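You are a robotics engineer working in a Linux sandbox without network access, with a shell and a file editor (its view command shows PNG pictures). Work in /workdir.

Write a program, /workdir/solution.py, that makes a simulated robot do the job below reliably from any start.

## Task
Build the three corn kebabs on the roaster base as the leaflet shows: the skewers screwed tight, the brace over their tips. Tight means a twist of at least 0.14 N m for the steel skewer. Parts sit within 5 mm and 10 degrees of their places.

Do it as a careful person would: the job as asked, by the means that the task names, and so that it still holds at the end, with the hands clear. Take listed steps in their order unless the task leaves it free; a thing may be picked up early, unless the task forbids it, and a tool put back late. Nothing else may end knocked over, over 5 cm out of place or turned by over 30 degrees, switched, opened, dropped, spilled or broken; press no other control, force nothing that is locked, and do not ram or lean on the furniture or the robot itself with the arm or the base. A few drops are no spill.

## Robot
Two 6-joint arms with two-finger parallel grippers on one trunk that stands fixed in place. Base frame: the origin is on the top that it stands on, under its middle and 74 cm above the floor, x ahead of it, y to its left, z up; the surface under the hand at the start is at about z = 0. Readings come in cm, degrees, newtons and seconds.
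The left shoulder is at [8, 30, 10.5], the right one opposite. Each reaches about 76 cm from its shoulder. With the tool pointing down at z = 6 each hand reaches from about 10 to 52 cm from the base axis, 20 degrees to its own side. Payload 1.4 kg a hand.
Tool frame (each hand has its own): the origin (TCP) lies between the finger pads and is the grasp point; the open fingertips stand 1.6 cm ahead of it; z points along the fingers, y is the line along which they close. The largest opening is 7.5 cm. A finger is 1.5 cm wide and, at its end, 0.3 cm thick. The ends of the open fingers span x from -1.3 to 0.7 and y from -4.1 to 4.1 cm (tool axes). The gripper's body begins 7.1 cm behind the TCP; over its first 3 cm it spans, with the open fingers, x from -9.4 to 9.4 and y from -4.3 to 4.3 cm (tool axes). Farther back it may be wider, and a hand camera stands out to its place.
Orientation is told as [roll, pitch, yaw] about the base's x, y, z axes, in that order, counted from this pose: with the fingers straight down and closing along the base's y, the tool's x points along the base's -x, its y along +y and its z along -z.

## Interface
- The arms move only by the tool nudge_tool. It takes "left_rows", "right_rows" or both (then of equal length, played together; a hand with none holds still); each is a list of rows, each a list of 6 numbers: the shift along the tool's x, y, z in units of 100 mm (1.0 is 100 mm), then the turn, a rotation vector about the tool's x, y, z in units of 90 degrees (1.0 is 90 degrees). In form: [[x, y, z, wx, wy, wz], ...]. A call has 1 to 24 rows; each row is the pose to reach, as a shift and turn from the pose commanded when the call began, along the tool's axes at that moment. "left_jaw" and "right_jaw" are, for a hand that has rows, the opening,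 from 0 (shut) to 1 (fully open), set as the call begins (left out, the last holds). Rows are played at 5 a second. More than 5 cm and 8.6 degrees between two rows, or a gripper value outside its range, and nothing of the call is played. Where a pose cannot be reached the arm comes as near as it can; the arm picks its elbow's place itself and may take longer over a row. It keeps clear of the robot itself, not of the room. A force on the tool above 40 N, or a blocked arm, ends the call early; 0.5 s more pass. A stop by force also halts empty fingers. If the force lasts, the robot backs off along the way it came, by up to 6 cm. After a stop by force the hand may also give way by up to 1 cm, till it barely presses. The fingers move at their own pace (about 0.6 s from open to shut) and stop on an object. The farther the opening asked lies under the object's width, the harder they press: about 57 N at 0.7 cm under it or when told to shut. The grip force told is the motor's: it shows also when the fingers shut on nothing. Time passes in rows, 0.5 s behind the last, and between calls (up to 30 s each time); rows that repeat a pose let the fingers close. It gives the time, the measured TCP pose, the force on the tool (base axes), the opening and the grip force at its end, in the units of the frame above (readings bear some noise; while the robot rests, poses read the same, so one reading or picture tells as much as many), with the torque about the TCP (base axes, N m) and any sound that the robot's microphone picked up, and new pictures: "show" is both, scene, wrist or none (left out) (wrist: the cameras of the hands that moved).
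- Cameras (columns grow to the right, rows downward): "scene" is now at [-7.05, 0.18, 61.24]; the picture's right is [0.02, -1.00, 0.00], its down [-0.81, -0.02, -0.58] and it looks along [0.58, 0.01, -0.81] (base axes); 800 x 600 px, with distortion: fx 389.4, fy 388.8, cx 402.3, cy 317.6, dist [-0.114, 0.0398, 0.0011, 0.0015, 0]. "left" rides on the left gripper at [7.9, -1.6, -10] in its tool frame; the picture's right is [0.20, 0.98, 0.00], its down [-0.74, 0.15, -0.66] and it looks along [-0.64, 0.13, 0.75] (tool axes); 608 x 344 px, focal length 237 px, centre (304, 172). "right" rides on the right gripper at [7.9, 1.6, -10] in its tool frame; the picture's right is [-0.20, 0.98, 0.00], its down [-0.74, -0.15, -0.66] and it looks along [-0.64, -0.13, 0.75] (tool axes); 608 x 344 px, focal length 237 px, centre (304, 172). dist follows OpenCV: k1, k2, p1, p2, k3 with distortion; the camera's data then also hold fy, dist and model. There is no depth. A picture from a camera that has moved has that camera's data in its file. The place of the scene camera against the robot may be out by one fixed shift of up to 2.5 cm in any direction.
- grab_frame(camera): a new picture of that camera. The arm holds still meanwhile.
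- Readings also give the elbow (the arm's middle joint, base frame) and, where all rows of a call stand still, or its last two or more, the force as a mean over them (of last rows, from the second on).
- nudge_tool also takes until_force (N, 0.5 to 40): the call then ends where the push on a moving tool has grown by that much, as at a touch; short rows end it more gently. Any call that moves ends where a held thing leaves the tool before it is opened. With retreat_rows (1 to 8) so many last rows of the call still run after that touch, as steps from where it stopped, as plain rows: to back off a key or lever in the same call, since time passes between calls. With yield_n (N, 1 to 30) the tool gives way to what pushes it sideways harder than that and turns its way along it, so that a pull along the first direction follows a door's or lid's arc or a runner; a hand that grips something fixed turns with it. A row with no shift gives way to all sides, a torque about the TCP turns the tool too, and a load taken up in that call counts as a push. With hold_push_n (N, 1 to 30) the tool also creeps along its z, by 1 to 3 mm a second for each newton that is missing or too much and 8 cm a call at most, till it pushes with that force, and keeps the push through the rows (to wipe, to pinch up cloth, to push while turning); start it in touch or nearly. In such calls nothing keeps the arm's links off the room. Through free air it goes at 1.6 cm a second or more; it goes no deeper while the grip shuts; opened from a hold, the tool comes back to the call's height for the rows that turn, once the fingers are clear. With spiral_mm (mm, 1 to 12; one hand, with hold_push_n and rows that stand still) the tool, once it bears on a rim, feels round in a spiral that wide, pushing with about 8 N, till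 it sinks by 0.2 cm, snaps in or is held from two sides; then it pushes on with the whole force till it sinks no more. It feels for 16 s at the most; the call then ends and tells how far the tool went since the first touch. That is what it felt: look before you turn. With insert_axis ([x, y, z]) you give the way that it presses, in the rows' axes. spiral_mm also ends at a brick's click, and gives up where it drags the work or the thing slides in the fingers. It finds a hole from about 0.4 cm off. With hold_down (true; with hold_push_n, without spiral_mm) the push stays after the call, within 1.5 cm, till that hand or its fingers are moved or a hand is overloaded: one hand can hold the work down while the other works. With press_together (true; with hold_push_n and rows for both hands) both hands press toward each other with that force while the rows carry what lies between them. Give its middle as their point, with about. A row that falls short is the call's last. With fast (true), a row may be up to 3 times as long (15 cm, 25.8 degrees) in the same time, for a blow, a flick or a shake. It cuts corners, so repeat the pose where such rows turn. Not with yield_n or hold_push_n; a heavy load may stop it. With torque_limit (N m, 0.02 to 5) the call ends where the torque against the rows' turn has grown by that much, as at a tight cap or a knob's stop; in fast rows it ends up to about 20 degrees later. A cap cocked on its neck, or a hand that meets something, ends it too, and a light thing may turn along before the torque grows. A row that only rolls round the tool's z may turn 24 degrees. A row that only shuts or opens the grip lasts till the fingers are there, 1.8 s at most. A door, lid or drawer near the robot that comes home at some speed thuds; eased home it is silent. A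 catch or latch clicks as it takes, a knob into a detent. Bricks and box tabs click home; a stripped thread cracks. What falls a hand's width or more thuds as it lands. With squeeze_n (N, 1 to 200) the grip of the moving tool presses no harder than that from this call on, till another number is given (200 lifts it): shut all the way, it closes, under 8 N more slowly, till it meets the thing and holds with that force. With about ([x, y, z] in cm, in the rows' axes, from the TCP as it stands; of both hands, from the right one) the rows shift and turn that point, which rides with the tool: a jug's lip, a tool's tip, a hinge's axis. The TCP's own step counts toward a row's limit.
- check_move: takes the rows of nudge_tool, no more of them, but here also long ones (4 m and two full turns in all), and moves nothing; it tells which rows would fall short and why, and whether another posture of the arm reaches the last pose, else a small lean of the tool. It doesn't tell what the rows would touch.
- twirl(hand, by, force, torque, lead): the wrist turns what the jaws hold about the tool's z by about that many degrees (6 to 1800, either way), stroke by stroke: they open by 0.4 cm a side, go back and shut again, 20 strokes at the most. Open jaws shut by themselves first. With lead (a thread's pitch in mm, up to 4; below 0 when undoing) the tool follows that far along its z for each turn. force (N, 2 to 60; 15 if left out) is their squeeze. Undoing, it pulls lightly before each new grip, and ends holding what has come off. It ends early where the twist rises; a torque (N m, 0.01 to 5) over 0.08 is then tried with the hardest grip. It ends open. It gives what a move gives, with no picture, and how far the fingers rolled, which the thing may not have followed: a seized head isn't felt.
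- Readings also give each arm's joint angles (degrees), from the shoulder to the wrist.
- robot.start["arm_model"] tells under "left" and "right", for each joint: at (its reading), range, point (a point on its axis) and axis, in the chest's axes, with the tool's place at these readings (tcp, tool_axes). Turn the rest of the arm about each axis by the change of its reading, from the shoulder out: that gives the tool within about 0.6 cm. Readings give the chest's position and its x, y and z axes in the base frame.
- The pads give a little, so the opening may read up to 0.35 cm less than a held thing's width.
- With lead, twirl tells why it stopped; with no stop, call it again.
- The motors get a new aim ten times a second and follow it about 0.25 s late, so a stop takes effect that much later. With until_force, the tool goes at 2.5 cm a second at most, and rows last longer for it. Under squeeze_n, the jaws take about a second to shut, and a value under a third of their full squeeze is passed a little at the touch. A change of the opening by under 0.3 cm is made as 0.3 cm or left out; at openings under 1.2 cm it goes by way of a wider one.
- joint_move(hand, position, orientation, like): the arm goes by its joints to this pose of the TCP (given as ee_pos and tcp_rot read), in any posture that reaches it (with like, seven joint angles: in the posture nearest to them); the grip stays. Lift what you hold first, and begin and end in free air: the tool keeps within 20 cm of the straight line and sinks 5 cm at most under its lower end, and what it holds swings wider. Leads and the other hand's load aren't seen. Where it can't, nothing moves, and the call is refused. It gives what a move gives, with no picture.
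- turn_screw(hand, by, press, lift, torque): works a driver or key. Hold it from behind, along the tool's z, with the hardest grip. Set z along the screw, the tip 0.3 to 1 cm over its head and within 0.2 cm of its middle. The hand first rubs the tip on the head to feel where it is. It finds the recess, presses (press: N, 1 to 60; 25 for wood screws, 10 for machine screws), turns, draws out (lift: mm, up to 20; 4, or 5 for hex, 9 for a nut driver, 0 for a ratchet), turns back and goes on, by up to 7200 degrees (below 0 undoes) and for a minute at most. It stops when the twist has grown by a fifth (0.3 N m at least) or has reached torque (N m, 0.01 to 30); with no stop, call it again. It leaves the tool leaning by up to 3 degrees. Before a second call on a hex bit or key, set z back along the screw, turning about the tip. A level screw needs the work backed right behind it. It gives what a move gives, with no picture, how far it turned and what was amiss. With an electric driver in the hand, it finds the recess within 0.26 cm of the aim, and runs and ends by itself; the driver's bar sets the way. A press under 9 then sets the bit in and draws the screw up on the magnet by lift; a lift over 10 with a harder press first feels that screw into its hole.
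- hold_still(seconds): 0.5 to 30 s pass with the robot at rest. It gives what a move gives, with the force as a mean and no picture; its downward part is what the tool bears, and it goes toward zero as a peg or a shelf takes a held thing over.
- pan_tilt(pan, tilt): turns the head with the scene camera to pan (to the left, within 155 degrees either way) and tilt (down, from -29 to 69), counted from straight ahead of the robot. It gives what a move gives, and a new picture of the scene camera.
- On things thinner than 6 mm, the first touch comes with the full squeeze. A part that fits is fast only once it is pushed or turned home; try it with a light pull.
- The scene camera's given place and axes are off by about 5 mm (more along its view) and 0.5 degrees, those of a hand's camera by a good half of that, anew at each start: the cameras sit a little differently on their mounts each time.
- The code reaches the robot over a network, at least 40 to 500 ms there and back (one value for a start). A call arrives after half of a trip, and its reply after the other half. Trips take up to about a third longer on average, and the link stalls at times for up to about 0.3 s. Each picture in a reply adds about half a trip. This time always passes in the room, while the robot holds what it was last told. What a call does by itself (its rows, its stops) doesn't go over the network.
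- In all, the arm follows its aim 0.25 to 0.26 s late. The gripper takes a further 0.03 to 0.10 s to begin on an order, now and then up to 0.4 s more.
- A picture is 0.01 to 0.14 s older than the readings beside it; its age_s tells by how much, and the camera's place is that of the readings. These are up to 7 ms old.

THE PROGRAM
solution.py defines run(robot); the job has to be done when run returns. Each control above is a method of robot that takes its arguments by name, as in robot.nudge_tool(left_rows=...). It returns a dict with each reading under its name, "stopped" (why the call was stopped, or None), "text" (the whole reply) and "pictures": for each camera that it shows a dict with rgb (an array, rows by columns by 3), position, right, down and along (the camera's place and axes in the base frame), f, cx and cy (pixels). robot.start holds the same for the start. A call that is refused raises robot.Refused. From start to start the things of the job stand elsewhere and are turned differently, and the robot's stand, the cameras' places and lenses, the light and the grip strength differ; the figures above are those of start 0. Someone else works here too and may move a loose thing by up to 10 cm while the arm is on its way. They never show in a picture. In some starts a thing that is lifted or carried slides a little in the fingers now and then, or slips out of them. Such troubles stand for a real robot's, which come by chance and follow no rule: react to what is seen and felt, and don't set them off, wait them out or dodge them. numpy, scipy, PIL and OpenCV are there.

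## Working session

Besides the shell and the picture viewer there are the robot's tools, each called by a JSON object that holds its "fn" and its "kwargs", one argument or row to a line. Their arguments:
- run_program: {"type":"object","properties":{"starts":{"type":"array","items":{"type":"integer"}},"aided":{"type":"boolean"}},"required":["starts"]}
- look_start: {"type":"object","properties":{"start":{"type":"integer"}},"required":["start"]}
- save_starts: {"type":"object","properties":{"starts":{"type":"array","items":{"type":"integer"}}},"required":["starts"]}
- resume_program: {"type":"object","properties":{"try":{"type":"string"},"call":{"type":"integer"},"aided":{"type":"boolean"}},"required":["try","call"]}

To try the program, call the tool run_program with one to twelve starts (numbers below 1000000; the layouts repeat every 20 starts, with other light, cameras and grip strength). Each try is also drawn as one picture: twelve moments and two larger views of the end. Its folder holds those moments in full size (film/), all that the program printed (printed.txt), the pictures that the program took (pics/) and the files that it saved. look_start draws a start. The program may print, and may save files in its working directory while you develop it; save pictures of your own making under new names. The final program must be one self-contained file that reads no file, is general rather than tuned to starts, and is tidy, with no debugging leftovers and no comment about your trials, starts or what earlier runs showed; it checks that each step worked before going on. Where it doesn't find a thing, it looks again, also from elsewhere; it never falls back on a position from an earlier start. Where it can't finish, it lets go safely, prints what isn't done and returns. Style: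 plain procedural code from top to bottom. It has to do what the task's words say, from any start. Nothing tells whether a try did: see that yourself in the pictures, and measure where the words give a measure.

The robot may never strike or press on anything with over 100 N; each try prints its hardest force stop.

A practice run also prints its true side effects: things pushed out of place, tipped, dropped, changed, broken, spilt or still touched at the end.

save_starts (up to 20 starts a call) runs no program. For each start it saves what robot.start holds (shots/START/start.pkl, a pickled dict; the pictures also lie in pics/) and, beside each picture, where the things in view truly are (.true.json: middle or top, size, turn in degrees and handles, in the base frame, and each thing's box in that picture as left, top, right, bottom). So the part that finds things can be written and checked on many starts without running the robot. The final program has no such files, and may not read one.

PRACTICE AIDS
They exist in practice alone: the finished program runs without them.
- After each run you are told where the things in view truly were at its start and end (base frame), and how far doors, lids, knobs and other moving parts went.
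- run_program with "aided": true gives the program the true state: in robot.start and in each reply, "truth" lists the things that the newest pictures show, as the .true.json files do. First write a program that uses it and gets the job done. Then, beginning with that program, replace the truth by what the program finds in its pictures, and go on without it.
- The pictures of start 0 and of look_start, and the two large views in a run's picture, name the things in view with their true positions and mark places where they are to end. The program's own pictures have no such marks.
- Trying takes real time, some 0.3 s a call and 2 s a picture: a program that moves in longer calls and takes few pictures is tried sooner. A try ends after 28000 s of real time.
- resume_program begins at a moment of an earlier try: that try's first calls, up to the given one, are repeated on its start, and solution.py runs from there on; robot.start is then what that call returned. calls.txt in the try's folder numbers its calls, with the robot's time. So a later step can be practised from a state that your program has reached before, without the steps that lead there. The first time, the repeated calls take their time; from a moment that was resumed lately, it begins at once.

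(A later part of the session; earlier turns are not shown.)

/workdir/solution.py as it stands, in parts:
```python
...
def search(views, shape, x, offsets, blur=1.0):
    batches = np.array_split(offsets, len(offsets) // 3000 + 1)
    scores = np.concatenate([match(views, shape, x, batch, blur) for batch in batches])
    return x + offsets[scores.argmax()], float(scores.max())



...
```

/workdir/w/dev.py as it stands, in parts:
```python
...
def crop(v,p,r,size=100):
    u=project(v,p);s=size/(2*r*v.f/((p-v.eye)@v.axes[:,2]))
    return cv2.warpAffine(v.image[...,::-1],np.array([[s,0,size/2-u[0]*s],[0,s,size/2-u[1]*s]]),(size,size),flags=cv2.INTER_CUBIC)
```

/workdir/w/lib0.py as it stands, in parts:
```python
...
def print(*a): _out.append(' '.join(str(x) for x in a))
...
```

```bash
cd /workdir && cat > w/sheet023.py <<'E'
import sys, glob, os, re
from PIL import Image, ImageDraw
s=sys.argv[1]; cam=sys.argv[2]; lo=int(sys.argv[3]); hi=int(sys.argv[4]); W=int(sys.argv[5]) if len(sys.argv)>5 else 260
fs=sorted([(int(os.path.basename(f).split('_')[0]),f) for f in glob.glob(f'runs/023_start{s}/pics/*.png') if re.search(cam,os.path.basename(f))])
fs=[x for x in fs if lo<=x[0]<=hi]
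cols=1600//W; H=int(W*(0.75 if cam=='scene' else 344/608))
im=Image.new('RGB',(cols*W,((len(fs)+cols-1)//cols)*H))
for i,(n,f) in enumerate(fs):
    a=Image.open(f).convert('RGB')
    if cam=='scene': a=a.crop((100,150,700,600))
    a=a.resize((W,H)); ImageDraw.Draw(a).text((3,3),os.path.basename(f)[:-4],fill=(255,0,255))
    im.paste(a,((i%cols)*W,(i//cols)*H))
im.save(f'w/sheet_{s}.png'); print(len(fs),im.size)
E
for s in 55 56 57 58 59 60 61 62 64 65 66 67; do echo "start $s joint_move calls: $(grep joint_move runs/023_start$s/calls.txt | awk '{printf "%s(%ds) ",$1,$2}')"; done; python3 w/sheet023.py 59 scene 80 9999 228; sed -n '/^def survey_again/,/^def grasp_at/p' solution.py
```

```text
start 55 joint_move calls: 3(4s) 6(8s) 167(321s) 194(351s) 281(532s) 403(732s) 441(774s) 488(835s) 734(1091s) 840(1205s) 
start 56 joint_move calls: 3(4s) 6(9s) 108(176s) 161(347s) 196(389s) 250(543s) 283(584s) 354(764s) 478(921s) 556(1008s) 610(1085s) 635(1121s) 755(1284s) 
start 57 joint_move calls: 3(4s) 6(9s) 116(191s) 174(363s) 203(403s) 274(572s) 383(794s) 551(964s) 834(1288s) 929(1417s) 
start 58 joint_move calls: 3(4s) 6(9s) 106(182s) 181(360s) 218(404s) 273(558s) 307(600s) 383(783s) 481(907s) 683(1147s) 938(1398s) 
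start 59 joint_move calls: 3(4s) 6(8s) 110(169s) 185(343s) 229(390s) 304(547s) 352(594s) 422(750s) 586(878s) 848(1130s) 998(1240s) 1050(1292s) 1080(1336s) 1114(1398s) 1144(1445s) 1177(1505s) 1207(1549s) 1249(1610s) 1279(1657s) 1347(1747s) 
start 60 joint_move calls: 3(4s) 6(9s) 137(203s) 176(335s) 210(384s) 293(469s) 349(625s) 454(833s) 576(962s) 877(1245s) 1015(1378s) 1046(1428s) 1076(1477s) 1138(1573s) 
start 61 joint_move calls: 3(4s) 6(8s) 189(228s) 262(395s) 297(433s) 359(584s) 398(624s) 500(795s) 592(900s) 796(1133s) 919(1285s) 
start 62 joint_move calls: 3(5s) 6(9s) 117(193s) 184(374s) 227(426s) 302(605s) 330(641s) 399(820s) 500(944s) 680(1168s) 810(1338s) 
start 64 joint_move calls: 3(5s) 6(9s) 105(184s) 166(360s) 197(404s) 257(566s) 318(640s) 391(825s) 569(1050s) 605(1097s) 636(1142s) 706(1236s) 836(1421s) 
start 65 joint_move calls: 3(5s) 6(10s) 162(392s) 189(435s) 262(634s) 382(897s) 502(1073s) 686(1360s) 706(1381s) 737(1442s) 770(1503s) 938(1767s) 
start 66 joint_move calls: 3(4s) 6(8s) 175(311s) 208(348s) 272(502s) 302(536s) 354(686s) 549(852s) 575(885s) 632(948s) 681(988s) 959(1179s) 
start 67 joint_move calls: 3(5s) 6(10s) 155(360s) 241(553s) 273(607s) 384(842s) 524(1026s) 706(1277s) 904(1545s) 
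52 (1596, 1368)
def survey_again():
    """Pictures from new postures near the first ones, as far as they are clear of what now stands on the table."""
    views = [look("scene")]
    for hand in HANDS:
        room = obstacles(hand)
        for place in SURVEY:
            postures = (stance(hand, *S.chance.normal(place, [3, 1.5, 1, 12, 3])) for _ in range(12))
            for q in islice((q for q in postures if joint_room(q) > 2 and clearance(hand, q, FULL_OPEN, room) > 1.5
                             and allowed(hand, [q])), 1):
                travel(hand, q, FULL_OPEN)
                views.append(look(hand))
        rest(hand)
    return views


# ---------------------------------------------------------------- planning grasps
# A grasp is the tool's pose in the axes of the part. A site is where a part is to go on.

PAD = np.array([-0.15, 0, 0.8])  # the point of the finger pads through which a part's axis runs
WIDTHS = {"skewer": 2 * ROD, "brace": 2 * KNOB_RADIUS,
          **{kind: 2 * radius + 0.1 for kind, (radius, _) in ROUNDS.items()}}
PLAY = 1.6  # how much wider than a part the fingers open round it
LIFT = 2.8  # how far a part is lifted before it is carried off
HOVER = 1.3  # how far above its site a part is lined up


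def grasp_at(height, pitch, spin=0.0):
```

View /workdir/w/sheet_59.png

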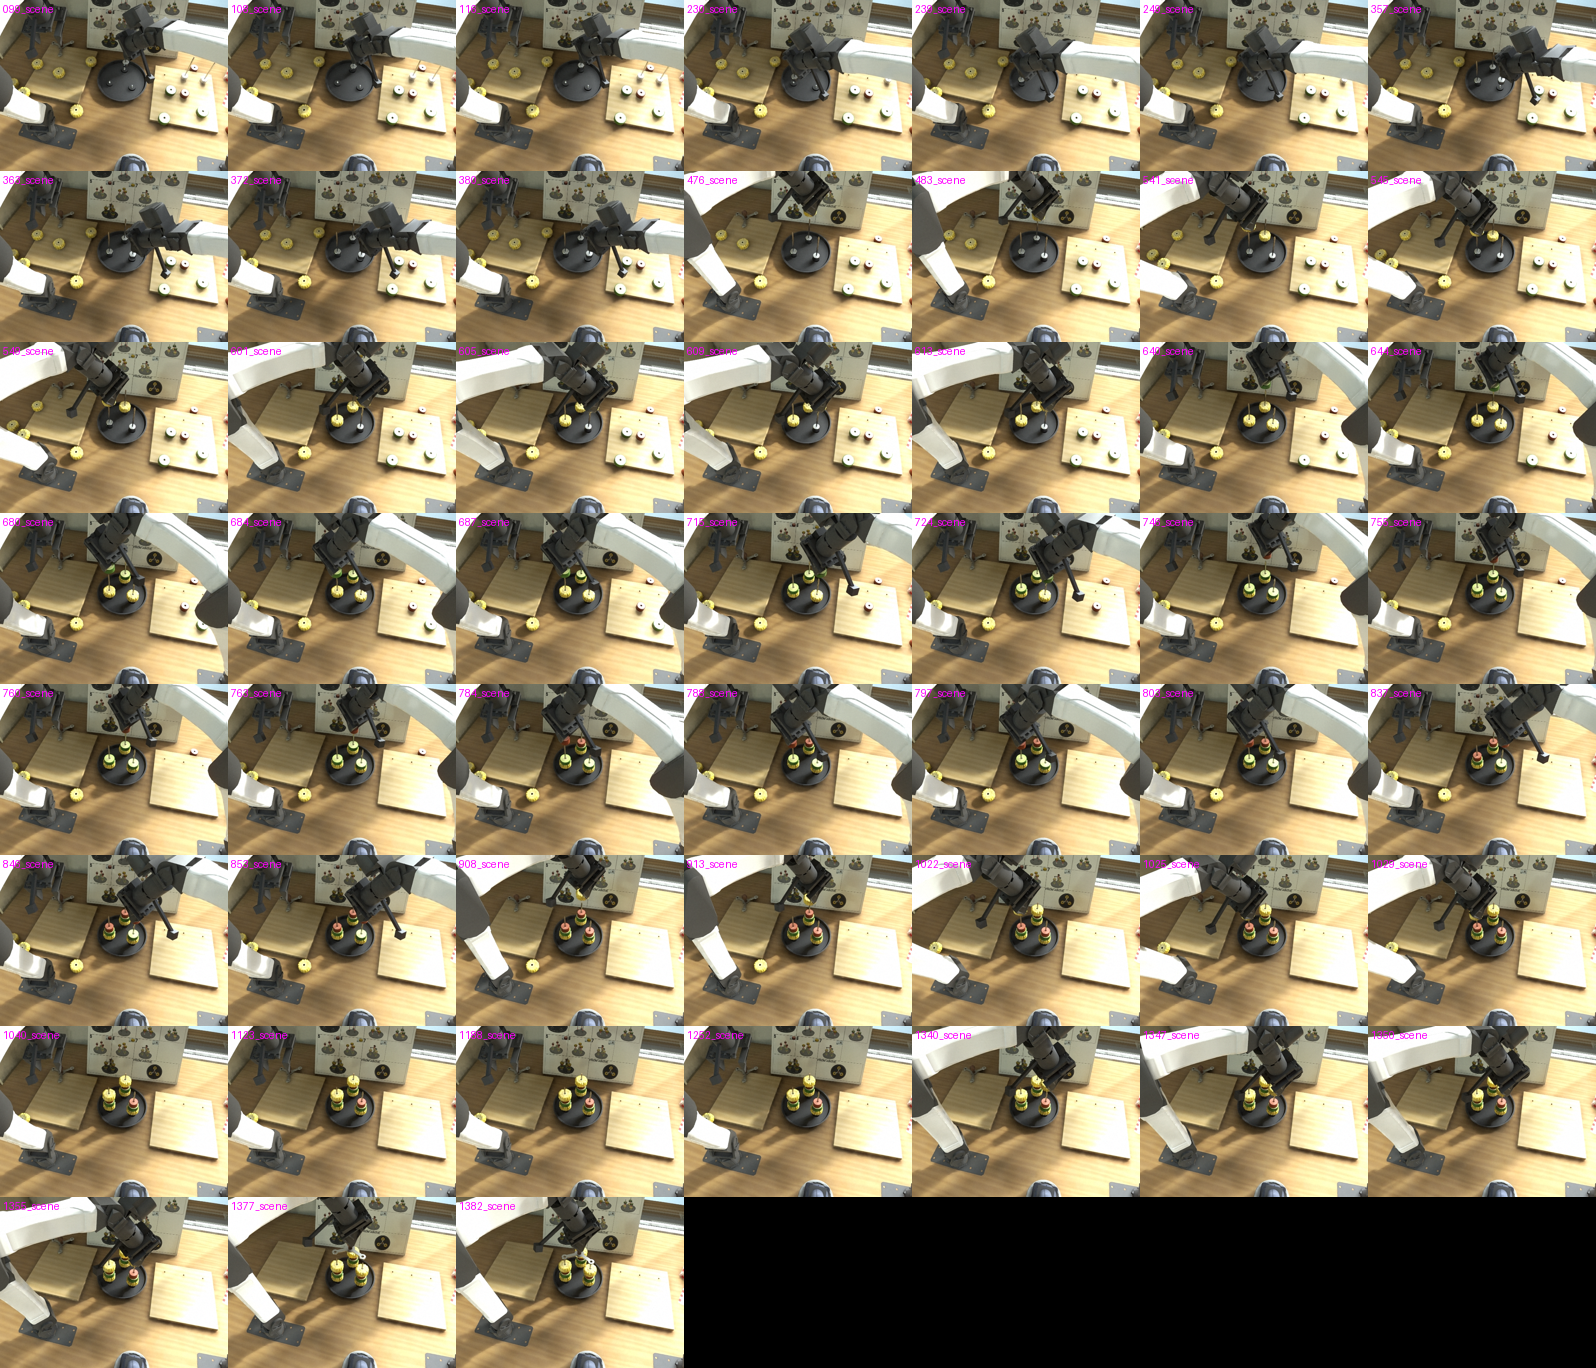

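```bash
cd /workdir && python3 w/sheet023.py 59 left 1029 1335 266; sed -n '/^SURVEY/,/^def survey_again/p' solution.py | tail -70; sed -n '/^def map_parts/,/^def map_table/p' solution.py;  sed -n '/^def find_rounds/,/^def find_brace/p' solution.py; sed -n '/^def find_parts/,/^def find_base/p' solution.py
```

```text
61 (1596, 1650)
SURVEY = [(-35, 24, 16, 0, 0), (-35, 34, 20, 10, 22), (-20, 26, 17, -70, 10), (-15, 16, 12.5, 0, -15),
          (0, 23, 16.5, 0, 0), (0, 33, 20, 0, 20), (15, 37, 20.5, -40, 30), (10, 25, 17, 80, 15),
          (25, 42, 20.5, 20, 35), (30, 30, 26, -20, 30), (42, 40, 20, -25, 32), (47, 33, 18.5, 30, 18),
          (35, 25, 16, -60, 0), (50, 17, 12.5, 10, -12)]


def stance(hand, swing, reach, height, yaw, pitch):
    swing, yaw = -SIDE[hand] * swing, -SIDE[hand] * yaw
    point = shoulder(hand) * [1, 1, 0] + reach * heading(swing) + height * UP
    return joints_for(hand, point, tool_axes(swing + yaw, pitch), USUAL_FAULT)


def rising(hand, point, axes, height):
    """A path straight up; the fingers swing outward as far as the wrist needs it."""
    path, outward = [], bearing(point - shoulder(hand))
    for z in np.linspace(point[2], height, int(abs(height - point[2])) + 2)[1:]:
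        for _ in range(40):
            q = joints_for(hand, np.r_[point[:2], z], axes)
            if q[3] < JOINT_HIGH[3] - 2:
                break
            axes = turn(2 * heading(outward - 90)) @ axes
        path.append(q)
    return path


def survey():
    """Pictures from many postures of both arms, and from the head with the arms here and there."""
    for hand in HANDS:
        follow(hand, rising(hand, *goal(hand), 20), step=2.5)
        follow(hand, [stance(hand, *REST)])
        anchor(hand)
    views = [look("scene")]
    for hand in HANDS:
        for number, place in enumerate(SURVEY + [REST]):
            follow(hand, [stance(hand, *place)], step=4.5)
            views.append(look(hand))
            if number in (1, 12):
                views.append(look("scene"))
    return views


def survey_again():
def map_parts(views):
    """Finds the loose parts. Crowds of spots above the table that belong to no known thing are clutter."""
    S.loose = find_parts(views)
    known = np.vstack([S.fixed, base_balls()] + [balls_of(part) for part in S.loose])
    S.spots = S.spots[(S.spots[:, 2] > 1.7) & ((cdist(S.spots, known[:, :3]) - known[:, 3]).min(1) > 2)]
    S.clutter = balls(S.spots[(cdist(S.spots, S.spots) < 4).sum(1) > 3], 1.8)


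def map_table(views):
def find_rounds(views, holes, parts):
    """Most rounds show their hole; those that do not are found by their colour."""
    turns = np.array([axes_of(x) for x in lattice(0, 0, 0, (40, 8), (40, 8), 0)])
    for hole in holes:
        near, guesses = nearest_views(views, hole, 6), []
        for kind, (radius, height) in ROUNDS.items():
            axes, score = best_turn(near, hole, [arc(min(radius, 2.15))], turns)
            if score > 0.2:
                guesses.append(part_at(near, kind, place_of(hole - height * axes[:, 2], axes)))
        add_best(parts, guesses)
    offsets = lattice((1.5, 0.25), (1.5, 0.25), (0.75, 0.25), 0, 0, 0)
    leans = np.c_[np.zeros((23, 3)), np.vstack([np.zeros(3), arc(28, 0, 324, 10), arc(90, 0, 165, 12)])]
    for kind, (radius, height) in ROUNDS.items():
        for point in colour_places(views, kind) if missing(parts, kind, 0.85) else []:
            if all(norm(point - middle(part)) > 3.2 for part in parts):
                near = nearest_views(views, point, 6)
                tries = [search(near, SHAPES[kind], x + np.r_[point - axis_of(x) * height / 2, 0, 0, 0], offsets)
                         for x in leans]
                add_best(parts, [part_at(near, kind, max(tries, key=lambda found: found[1])[0])])


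def find_brace(views, holes, parts):
def find_parts(views):
    """The loose parts: of all that looks like one, as many of the best as the job still needs."""
    parts, holes = [], hole_places(views)
    find_skewers(views, parts)
    find_rounds(views, holes, parts)
    find_brace(views, holes, parts)
    for known in S.loose:
        add_best(parts, [part_at(nearest_views(views, middle(known), 6), known.kind, known.x)])
    if missing(parts, "skewer", 0.6):
        find_fallen(views, parts)
    parts.sort(key=lambda part: -part.merit)
    return [part for kind in SHAPES for part in [part for part in parts if part.kind == kind][:wanted(kind)]]


def find_base(views):
```

View /workdir/w/sheet_59.png

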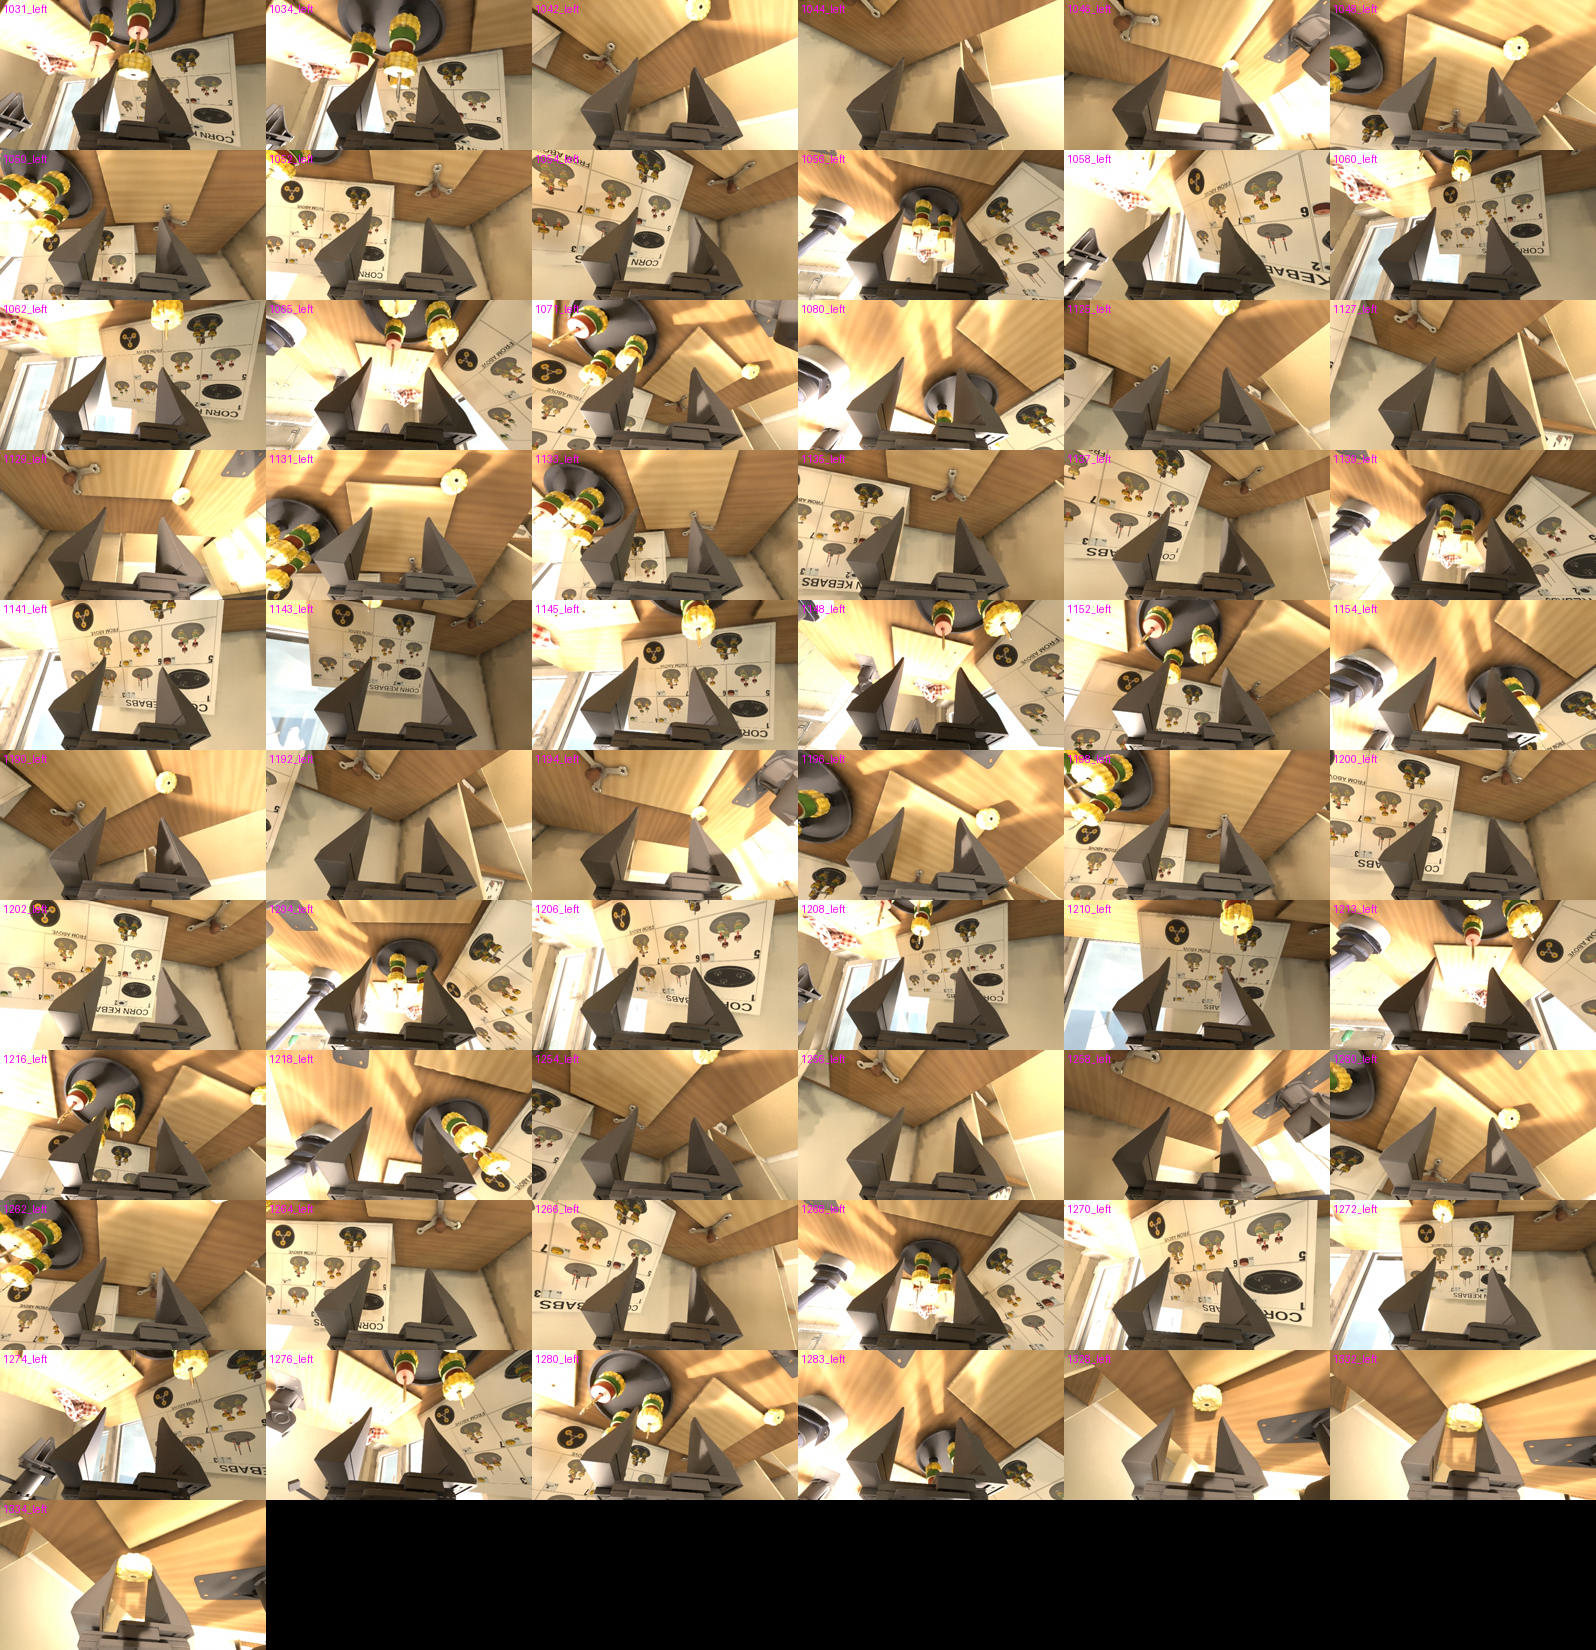

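```bash
cd /workdir && sed -n '/^def dark_dots/,/^def find_rounds/p' solution.py; sed -n '/^def wanted/,/^def find_parts/p' solution.py
```

```text
def dark_dots(view):
    """The pixels of dark dots as big as a round's hole, with bright all round them."""
    if not hasattr(view, "dots"):
        bright = view.image.max(2).astype(np.float32)
        soft = cv2.GaussianBlur(bright, (0, 0), 1.0 if view.name == "scene" else 1.6)
        low = (soft == cv2.erode(soft, np.ones((5, 5)))) & (bright < 0.7 * cv2.dilate(bright, np.ones((13, 13))) - 5)
        pixels = np.argwhere(low & (view.free > 0))[:, ::-1].astype(float)
        places = at_height(view, pixels, 2.5)
        pixels, places = pixels[on_table(places)], places[on_table(places)]
        star = np.multiply.outer(np.linspace(0.35, 0.9, 6), [heading(a)[:2] for a in range(0, 360, 30)])
        scale = view.f / ((places - view.eye) @ view.axes[:, 2])
        view.dots = pixels
        if len(pixels):
            around = sample(bright, pixels[:, None, None] + scale[:, None, None, None] * star).max(1).min(1)
            view.dots = pixels[sample(bright, pixels) < 0.68 * around - 5]
    return view.dots


def hole_places(views):
    """Where dark dots of the pictures meet at the height of a round, best first."""
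    heights = np.arange(0.3, 4.4, 0.1)
    views = [view for view in views if len(dark_dots(view))]
    if not views:
        return np.zeros((0, 3))
    points = np.vstack([np.stack([at_height(view, view.dots, z) for z in heights], 1) for view in views])
    votes = -0.05 * abs(heights - 2.7)
    for view in views:
        gaps = KDTree(view.dots).query(project(view, points), distance_upper_bound=8)[0]
        votes = votes + np.exp(-0.5 * (gaps / 1.3) ** 2) * (0.5 if view.name == "scene" else 1)
    return peaks(points[np.arange(len(points)), votes.argmax(1)], votes.max(1), 1.2, 1.6, 50)


def peaks(points, scores, apart, least, most):
    """The best points, each some way from the better ones."""
    found = []
    while len(found) < most and scores.max() > least:
        found.append(points[scores.argmax()])
        scores = np.where(np.linalg.norm(points - found[-1], axis=1) < apart, -np.inf, scores)
    return found


def best_turn(views, pivot, curves, turns):
    """With which of the turns about a pivot these curves best lie along edges, and how well."""
    points, tangents = np.vstack(curves), np.vstack([np.gradient(curve, axis=0) for curve in curves])
    points, tangents = pivot + points @ turns.transpose(0, 2, 1), tangents @ turns.transpose(0, 2, 1)
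    scores = lie_along(views, points, tangents, 1.3)
    return turns[scores.argmax()], scores.max()


def has_colour(kind, rgb):
    """Whether these colours are those of the side of such a round."""
    red, green = np.moveaxis(np.log((rgb[..., :2] + 5) / (rgb[..., 1:] + 5)), -1, 0)
    glare = rgb[..., 1] > 235
    if kind == "corn":
        return (red > 0.05 - 0.1 * glare) & (red < 0.36) & (green > 0.5 + 0.5 * red - 0.25 * glare)
    return (red < 0.06) & (green > 0.35) & ~glare if kind == "zucchini" else red > 0.38


def colour_places(views, kind):
    """Where most pictures show the colour of such a round."""
    points = lattice((30, 0.6), (72, 0.6), 0) + [35, 0, 1.7]
    votes, seen = np.zeros(len(points)), np.zeros(len(points))
    for view in views:
        tinted = cv2.blur(has_colour(kind, view.image + np.float32(0)).astype(np.float32), (7, 7))
        visible = shows(view, points)
        votes, seen = votes + visible * sample(tinted, project(view, points)), seen + visible
    return peaks(points, votes / (seen + 1), 3, 0.3, 12)


def coloured(kind, views, curves):
    """The share of a curve in each picture that has the colour of such a round."""
    hits = np.concatenate([has_colour(kind, sample(view.image, project(view, curve)))[shows(view, curve)]
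                           for view, curve in zip(views, curves)])
    return hits.sum() / (len(hits) + 1)


def colour_contrast(views, kind, x):
    """How much more the side of a round at x has its colour than what lies about it."""
    (radius, height), axis = ROUNDS[kind], axis_of(x)
    centre = x[:3] + axis * height / 2
    side = coloured(kind, views, [rim(centre, axis, radius, view.eye, "near")[3:-3] for view in views])
    around = coloured(kind, views, [rim(centre, unit(view.eye - centre), radius + 1.3, view.eye) for view in views])
    return side - around


def part_at(views, kind, x):
    """Fits a part to the pictures, beginning at the place x. A likeness above 1 tells that it is there."""
    spread = [0.3] * 3 + {"skewer": [2, 2, 0], "brace": [5, 5, 5]}.get(kind, [8, 8, 0])
    x, share = fit(views, SHAPES[kind], x, spread, (3, 2, 1.5, 1.5))
    if kind not in ROUNDS:
        return SimpleNamespace(kind=kind, x=x, merit=share, likeness=share / 0.5)
    colour = colour_contrast(views, kind, x)
    return SimpleNamespace(kind=kind, x=x, merit=share + colour / 3, likeness=min(share / 0.55, colour / 0.3))


def middle(part):
    return part.x[:3] + axis_of(part.x) * (ROUNDS[part.kind][1] / 2 if part.kind in ROUNDS else 1)


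def underside(part):
    radius, height = {"skewer": (NUT_RADIUS, NUT_HEIGHT), "brace": (0, 0), **ROUNDS}[part.kind]
    axis = axis_of(part.x)
    return part.x[2] + min(0, height * axis[2]) - radius * norm(axis[:2])


def level(part):
    """A round that leans by less than a board's edge would make it lean lies flat."""
    if part.kind in ROUNDS and norm(part.x[3:5]) < 11:
        part.x = np.r_[middle(part) - ROUNDS[part.kind][1] / 2 * UP, 0, 0, 0]
    return part


def add_best(parts, guesses):
    """Adds the best of the guesses, if it is good, rests on the table or a board, and nothing else lies there."""
    guesses = [guess for guess in guesses if guess.likeness > 1 and -0.6 < underside(guess) < BOARD + 0.5]
    if guesses:
        best = max(guesses, key=lambda guess: guess.merit)
        if all(norm(middle(best) - middle(part)) > 2.5 for part in parts + built()):
            parts.append(level(best))


def find_rounds(views, holes, parts):
def wanted(kind):
    """How many parts of this kind the job still needs."""
    return PARTS.count(kind) - sum(stack.count(kind) for stack in S.stacks)


def missing(parts, kind, merit):
    """Whether too few of these parts are better than this."""
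    return sum(part.kind == kind and part.merit > merit for part in parts) < wanted(kind)


def find_parts(views):
```

```bash
cd /workdir && sed -n '/^def sight/,/^def holds/p' solution.py; sed -n '/^def take(/,/^def line_up/p' solution.py; sed -n '/^def make_view/,/^def rim/p' solution.py; sed -n '/^def look/,/^def axes_of/p' solution.py; ls src w | head -150
```

```text
def sight(view, kind, x, reach=0.5):
    """The place of a part that stands at about x, as one picture has it; None if it is not there."""
    found, _ = search([view], SHAPES[kind], x, lattice((reach, 0.1), (reach, 0.1), 0, 0, 0, 0))
    lean = 1 if kind == "skewer" else 2
    found, share = fit([view], SHAPES[kind], found, [0.2, 0.2, 0.02, lean, lean, 3 * (kind == "brace")], (3, 2, 1.5))
    return found if share + hole_shows(view, kind, found) > (0.58 if kind in ROUNDS and not lies(x) else 0.5) else None


def holds(hand):
def take(pick):
    """Grips a part and lifts it."""
    hand, part = pick.hand, pick.part
    travel(hand, pick.entry, pick.width)
    x = sight(look(hand), part.kind, pick.x)
    S.failed.append(pick.q)
    if x is None:
        raise Trouble(f"the {part.kind} is not where it was")
    axes = axes_of(np.r_[pick.x[:5], x[5]])
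    point = x[:3] + axes @ pick.grasp[0]
    stopped = move(hand, point + 0.7 * unit(goal(hand)[0] - point), axes @ pick.grasp[1], step=1.2)
    stopped = stopped or move(hand, point, step=1)
    if stopped or norm(pose(hand)[0] - point) > 0.9:
        raise Trouble(f"the {hand} hand is held up on its way to the {part.kind}")
    settle(hand, 0.13)
    width, part.girth = grip(hand, 0, SQUEEZE[part.kind], 8), girth(part.kind, pick.grasp)
    if not max(part.girth - 0.6, 0.15) < width < part.girth + 0.4:
        raise Trouble(f"the fingers have not got the {part.kind}")
    S.failed.pop()
    S.held[hand], S.loose = part, [other for other in S.loose if other is not part]
    across = pose(hand)[1][:, 1]
    centring = across * (across @ (pose(hand)[0] - point))
    part.slip, part.gripped = np.zeros(6), grasp_on(hand, x + np.r_[centring, 0, 0, 0])
    see_held(hand, look(hand))
    move(hand, goal(hand)[0] + LIFT * UP, step=1)
    see_held(hand, look(hand))


def line_up(hand, k, aim):
def make_view(name, picture, arms):
    """A picture, free of distortion, with the pose of its camera. arms: each hand's joints and opening."""
    rgb, centre = picture["rgb"], np.array([picture["cx"], picture["cy"]]) - 0.5
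    frame = np.ones(rgb.shape[:2], np.uint8)
    if picture.get("dist") is not None:
        lens = np.array([[picture["f"], 0, centre[0]], [0, picture["fy"], centre[1]], [0, 0, 1]])
        plain = np.array([[picture["f"], 0, centre[0]], [0, picture["f"], centre[1]], [0, 0, 1]])
        maps = cv2.initUndistortRectifyMap(lens, np.array(picture["dist"]), None, plain, rgb.shape[1::-1], cv2.CV_32FC1)
        rgb, frame = cv2.remap(rgb, *maps, cv2.INTER_CUBIC), cv2.remap(frame, *maps, cv2.INTER_NEAREST)
    left, _, right = np.linalg.svd(np.array([picture["right"], picture["down"], picture["along"]]).T)
    view = SimpleNamespace(name=name, image=cv2.GaussianBlur(rgb, (0, 0), 0.5), frame=frame, middle=centre, arms=arms,
                           told=(np.array(picture["position"], float), left @ right, picture["f"]))
    place_view(view)
    return view


def variant(view, **changes):
    return SimpleNamespace(**{**vars(view), "free": view.free.copy(), "fields": {}, **changes})


def camera_pose(view, fault, slack=0.0):
    """The eye, axes and focal length of a view, given the faults of its arm or of the head."""
    eye, axes, f = view.told
    if view.name == "scene":
        return eye + fault[:3], turn(fault[3:6]) @ axes, f
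    point, tool = true_pose(view.name, view.arms[view.name][0] + slack, fault)
    eye, axes = camera_on_tool(view.name, fault[16:22])
    return point + tool @ eye, tool @ axes, f * (1 + fault[22])


def hide(view, points):
    """Marks the part of a picture that these points span as covered."""
    cv2.fillConvexPoly(view.free, cv2.convexHull(np.round(project(view, points)).astype(np.int32)), 0)
    view.fields = {}


def place_view(view, slack=0.0):
    """Works out the camera's pose, and which part of its picture the robot does not cover."""
    view.eye, view.axes, view.f = camera_pose(view, S.fault[view.name], slack)
    view.free = view.frame.copy()
    for hand in HANDS if view.name == "scene" else [view.name]:
        q, width = view.arms[hand]
        view.tool = true_pose(hand, q + slack)
        parts = [(part.points + [0, width / 2, 0]) * [1, side, 1] for part in FINGER_PARTS for side in (1, -1)]
        for part in parts + [part.points for part in BODY_PARTS[:4 if view.name == "scene" else 1]]:
            hide(view, view.tool[0] + (part * mirror(hand)) @ view.tool[1].T)
        if view.name == "scene":
            knots = np.vstack([shoulder(hand) * [1, 1, 0], linkage(hand, q)[0][:4], wrist_motor(hand, q)[1]])
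            sphere = unit(lattice((1, 1), (1, 1), (1, 1)))
            for ends, radius in zip(zip(knots, knots[1:]), (4.5, 4.2, 3.6, 3.6, 3.2)):
                hide(view, np.vstack([end + radius * sphere for end in ends]))
    view.free = cv2.erode(view.free, np.ones((3, 3)))


def shows(view, points):
    """Whether the points lie in the part of the picture that is not covered."""
    points = np.reshape(points, (-1, 3))
    return (sample(view.free, project(view, points)) > 0.5) & ((points - view.eye) @ view.axes[:, 2] > 3)


def nearest_views(views, point, count=8):
    """The pictures that show a point largest; the first picture if none shows it."""
    showing = [view for view in views if shows(view, point)[0]] or views[:1]
    return sorted(showing, key=lambda view: norm(view.eye - point) / view.f)[:count]


def rim(centre, axis, radius, eye, part="all", count=16):
def look(name):
    picture = S.robot.grab_frame(camera=name)["pictures"][name]
    return make_view(name, picture, {hand: (joints(hand), opening(hand)) for hand in HANDS})


def begin(robot):
    S.robot, S.reply = robot, robot.start
    S.fault = {"left": USUAL_FAULT.copy(), "right": USUAL_FAULT.copy(), "scene": np.zeros(6)}
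    S.command = {hand: joints(hand) for hand in HANDS}
    S.goal = dict(S.command)
    S.held = {hand: None for hand in HANDS}
    S.loose, S.boards, S.fixed, S.clutter = [], [], NOTHING, NOTHING
    S.base, S.stacks = None, [[], [], []]  # the kinds of the parts that are on each stud, from the bottom up
    S.failed, S.chance = [], np.random.default_rng(0)


# ---------------------------------------------------------------- the parts' shapes
# A part's place is six numbers: the middle of its underside, its lean toward x and y, and its yaw.

BOARD = 1.2
BASE_RADIUS, FLOOR, RIM_TOP, STUD_CIRCLE, BOSS_TOP, STUD_TOP = 9.95, 0.55, 1.8, 5.2, 1.27, 2.25
SKEWER, NUT_RADIUS, NUT_HEIGHT, ROD = 13.5, 1.29, 1.95, 0.2
PLATE, KNOB_RADIUS, KNOB_LOW, KNOB_TOP = 0.35, 1.2, 2.3, 4.0
ROUNDS = {"corn": (2.3, 2.2), "zucchini": (1.92, 1.8), "sausage": (1.53, 2.0)}  # radius and height
HOLE = 0.32
LAYERS = ("corn", "zucchini", "sausage", "corn")
PARTS = [kind for kind in ("skewer", *LAYERS) for _ in range(3)] + ["brace"]  # in the leaflet's order
HEIGHTS = {"skewer": NUT_HEIGHT, "brace": 0, **{kind: height for kind, (_, height) in ROUNDS.items()}}


def axes_of(x):
src:
a_kin.py
b_view.py
c_cal.py
d_move.py
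e_shapes.py
f_find.py
g_room.py
h_survey.py
i_plan.py
j_act.py
z_run.py

w:
a.txt
a1.txt
a2.txt
all.txt
b.txt
ba.py
build.py
cal
cal1.py
dev.py
devlog.py
drop.py
dump1.py
e1.py
e10.py
e11.py
e16.py
e2.py
e20.py
e21.py
e22.py
e3.py
e5.py
e6.py
e7.py
e8.py
efit.py
fault0.pkl
final_023.py
fing.py
fit.py
geo.py
geo2.py
hd.py
kin0.py
lag.py
lag2.py
leaf0.png
lib0.py
lint.py
ly0.py
ly1.py
ly2.py
m0.png
m1.png
m2.png
m3.png
m4.png
mk22.sh
mm.py
mont.py
o.png
o0.png
o9.png
ovs.py
p1.py
p2.py
pic.py
presses.pkl
q1.py
r017_start0.pkl
r017_start1.pkl
rp.py
s13.py
sfm.py
sheet023.py
sheet_59.png
src_015
src_017
src_019
src_021
src_022
src_023
st1.py
st2.py
st3.py
sub.py
t.py
t10.py
t2.py
t20.py
t21.py
t22.py
t23.py
t24.py
t25.py
t26.py
t27.py
t28.py
t29.py
t3.py
t30.py
t31.py
t32.py
t33.py
t34.py
t35.py
t36.py
t37.py
t38.py
t39.py
t4.py
t40.py
t41.py
t42.py
t43.py
t44.py
t45.py
t46.py
t47.py
t48.py
t49.py
t5.py
t50.py
t6.py
t7.py
t8.py
t9.py
tr.sh
```

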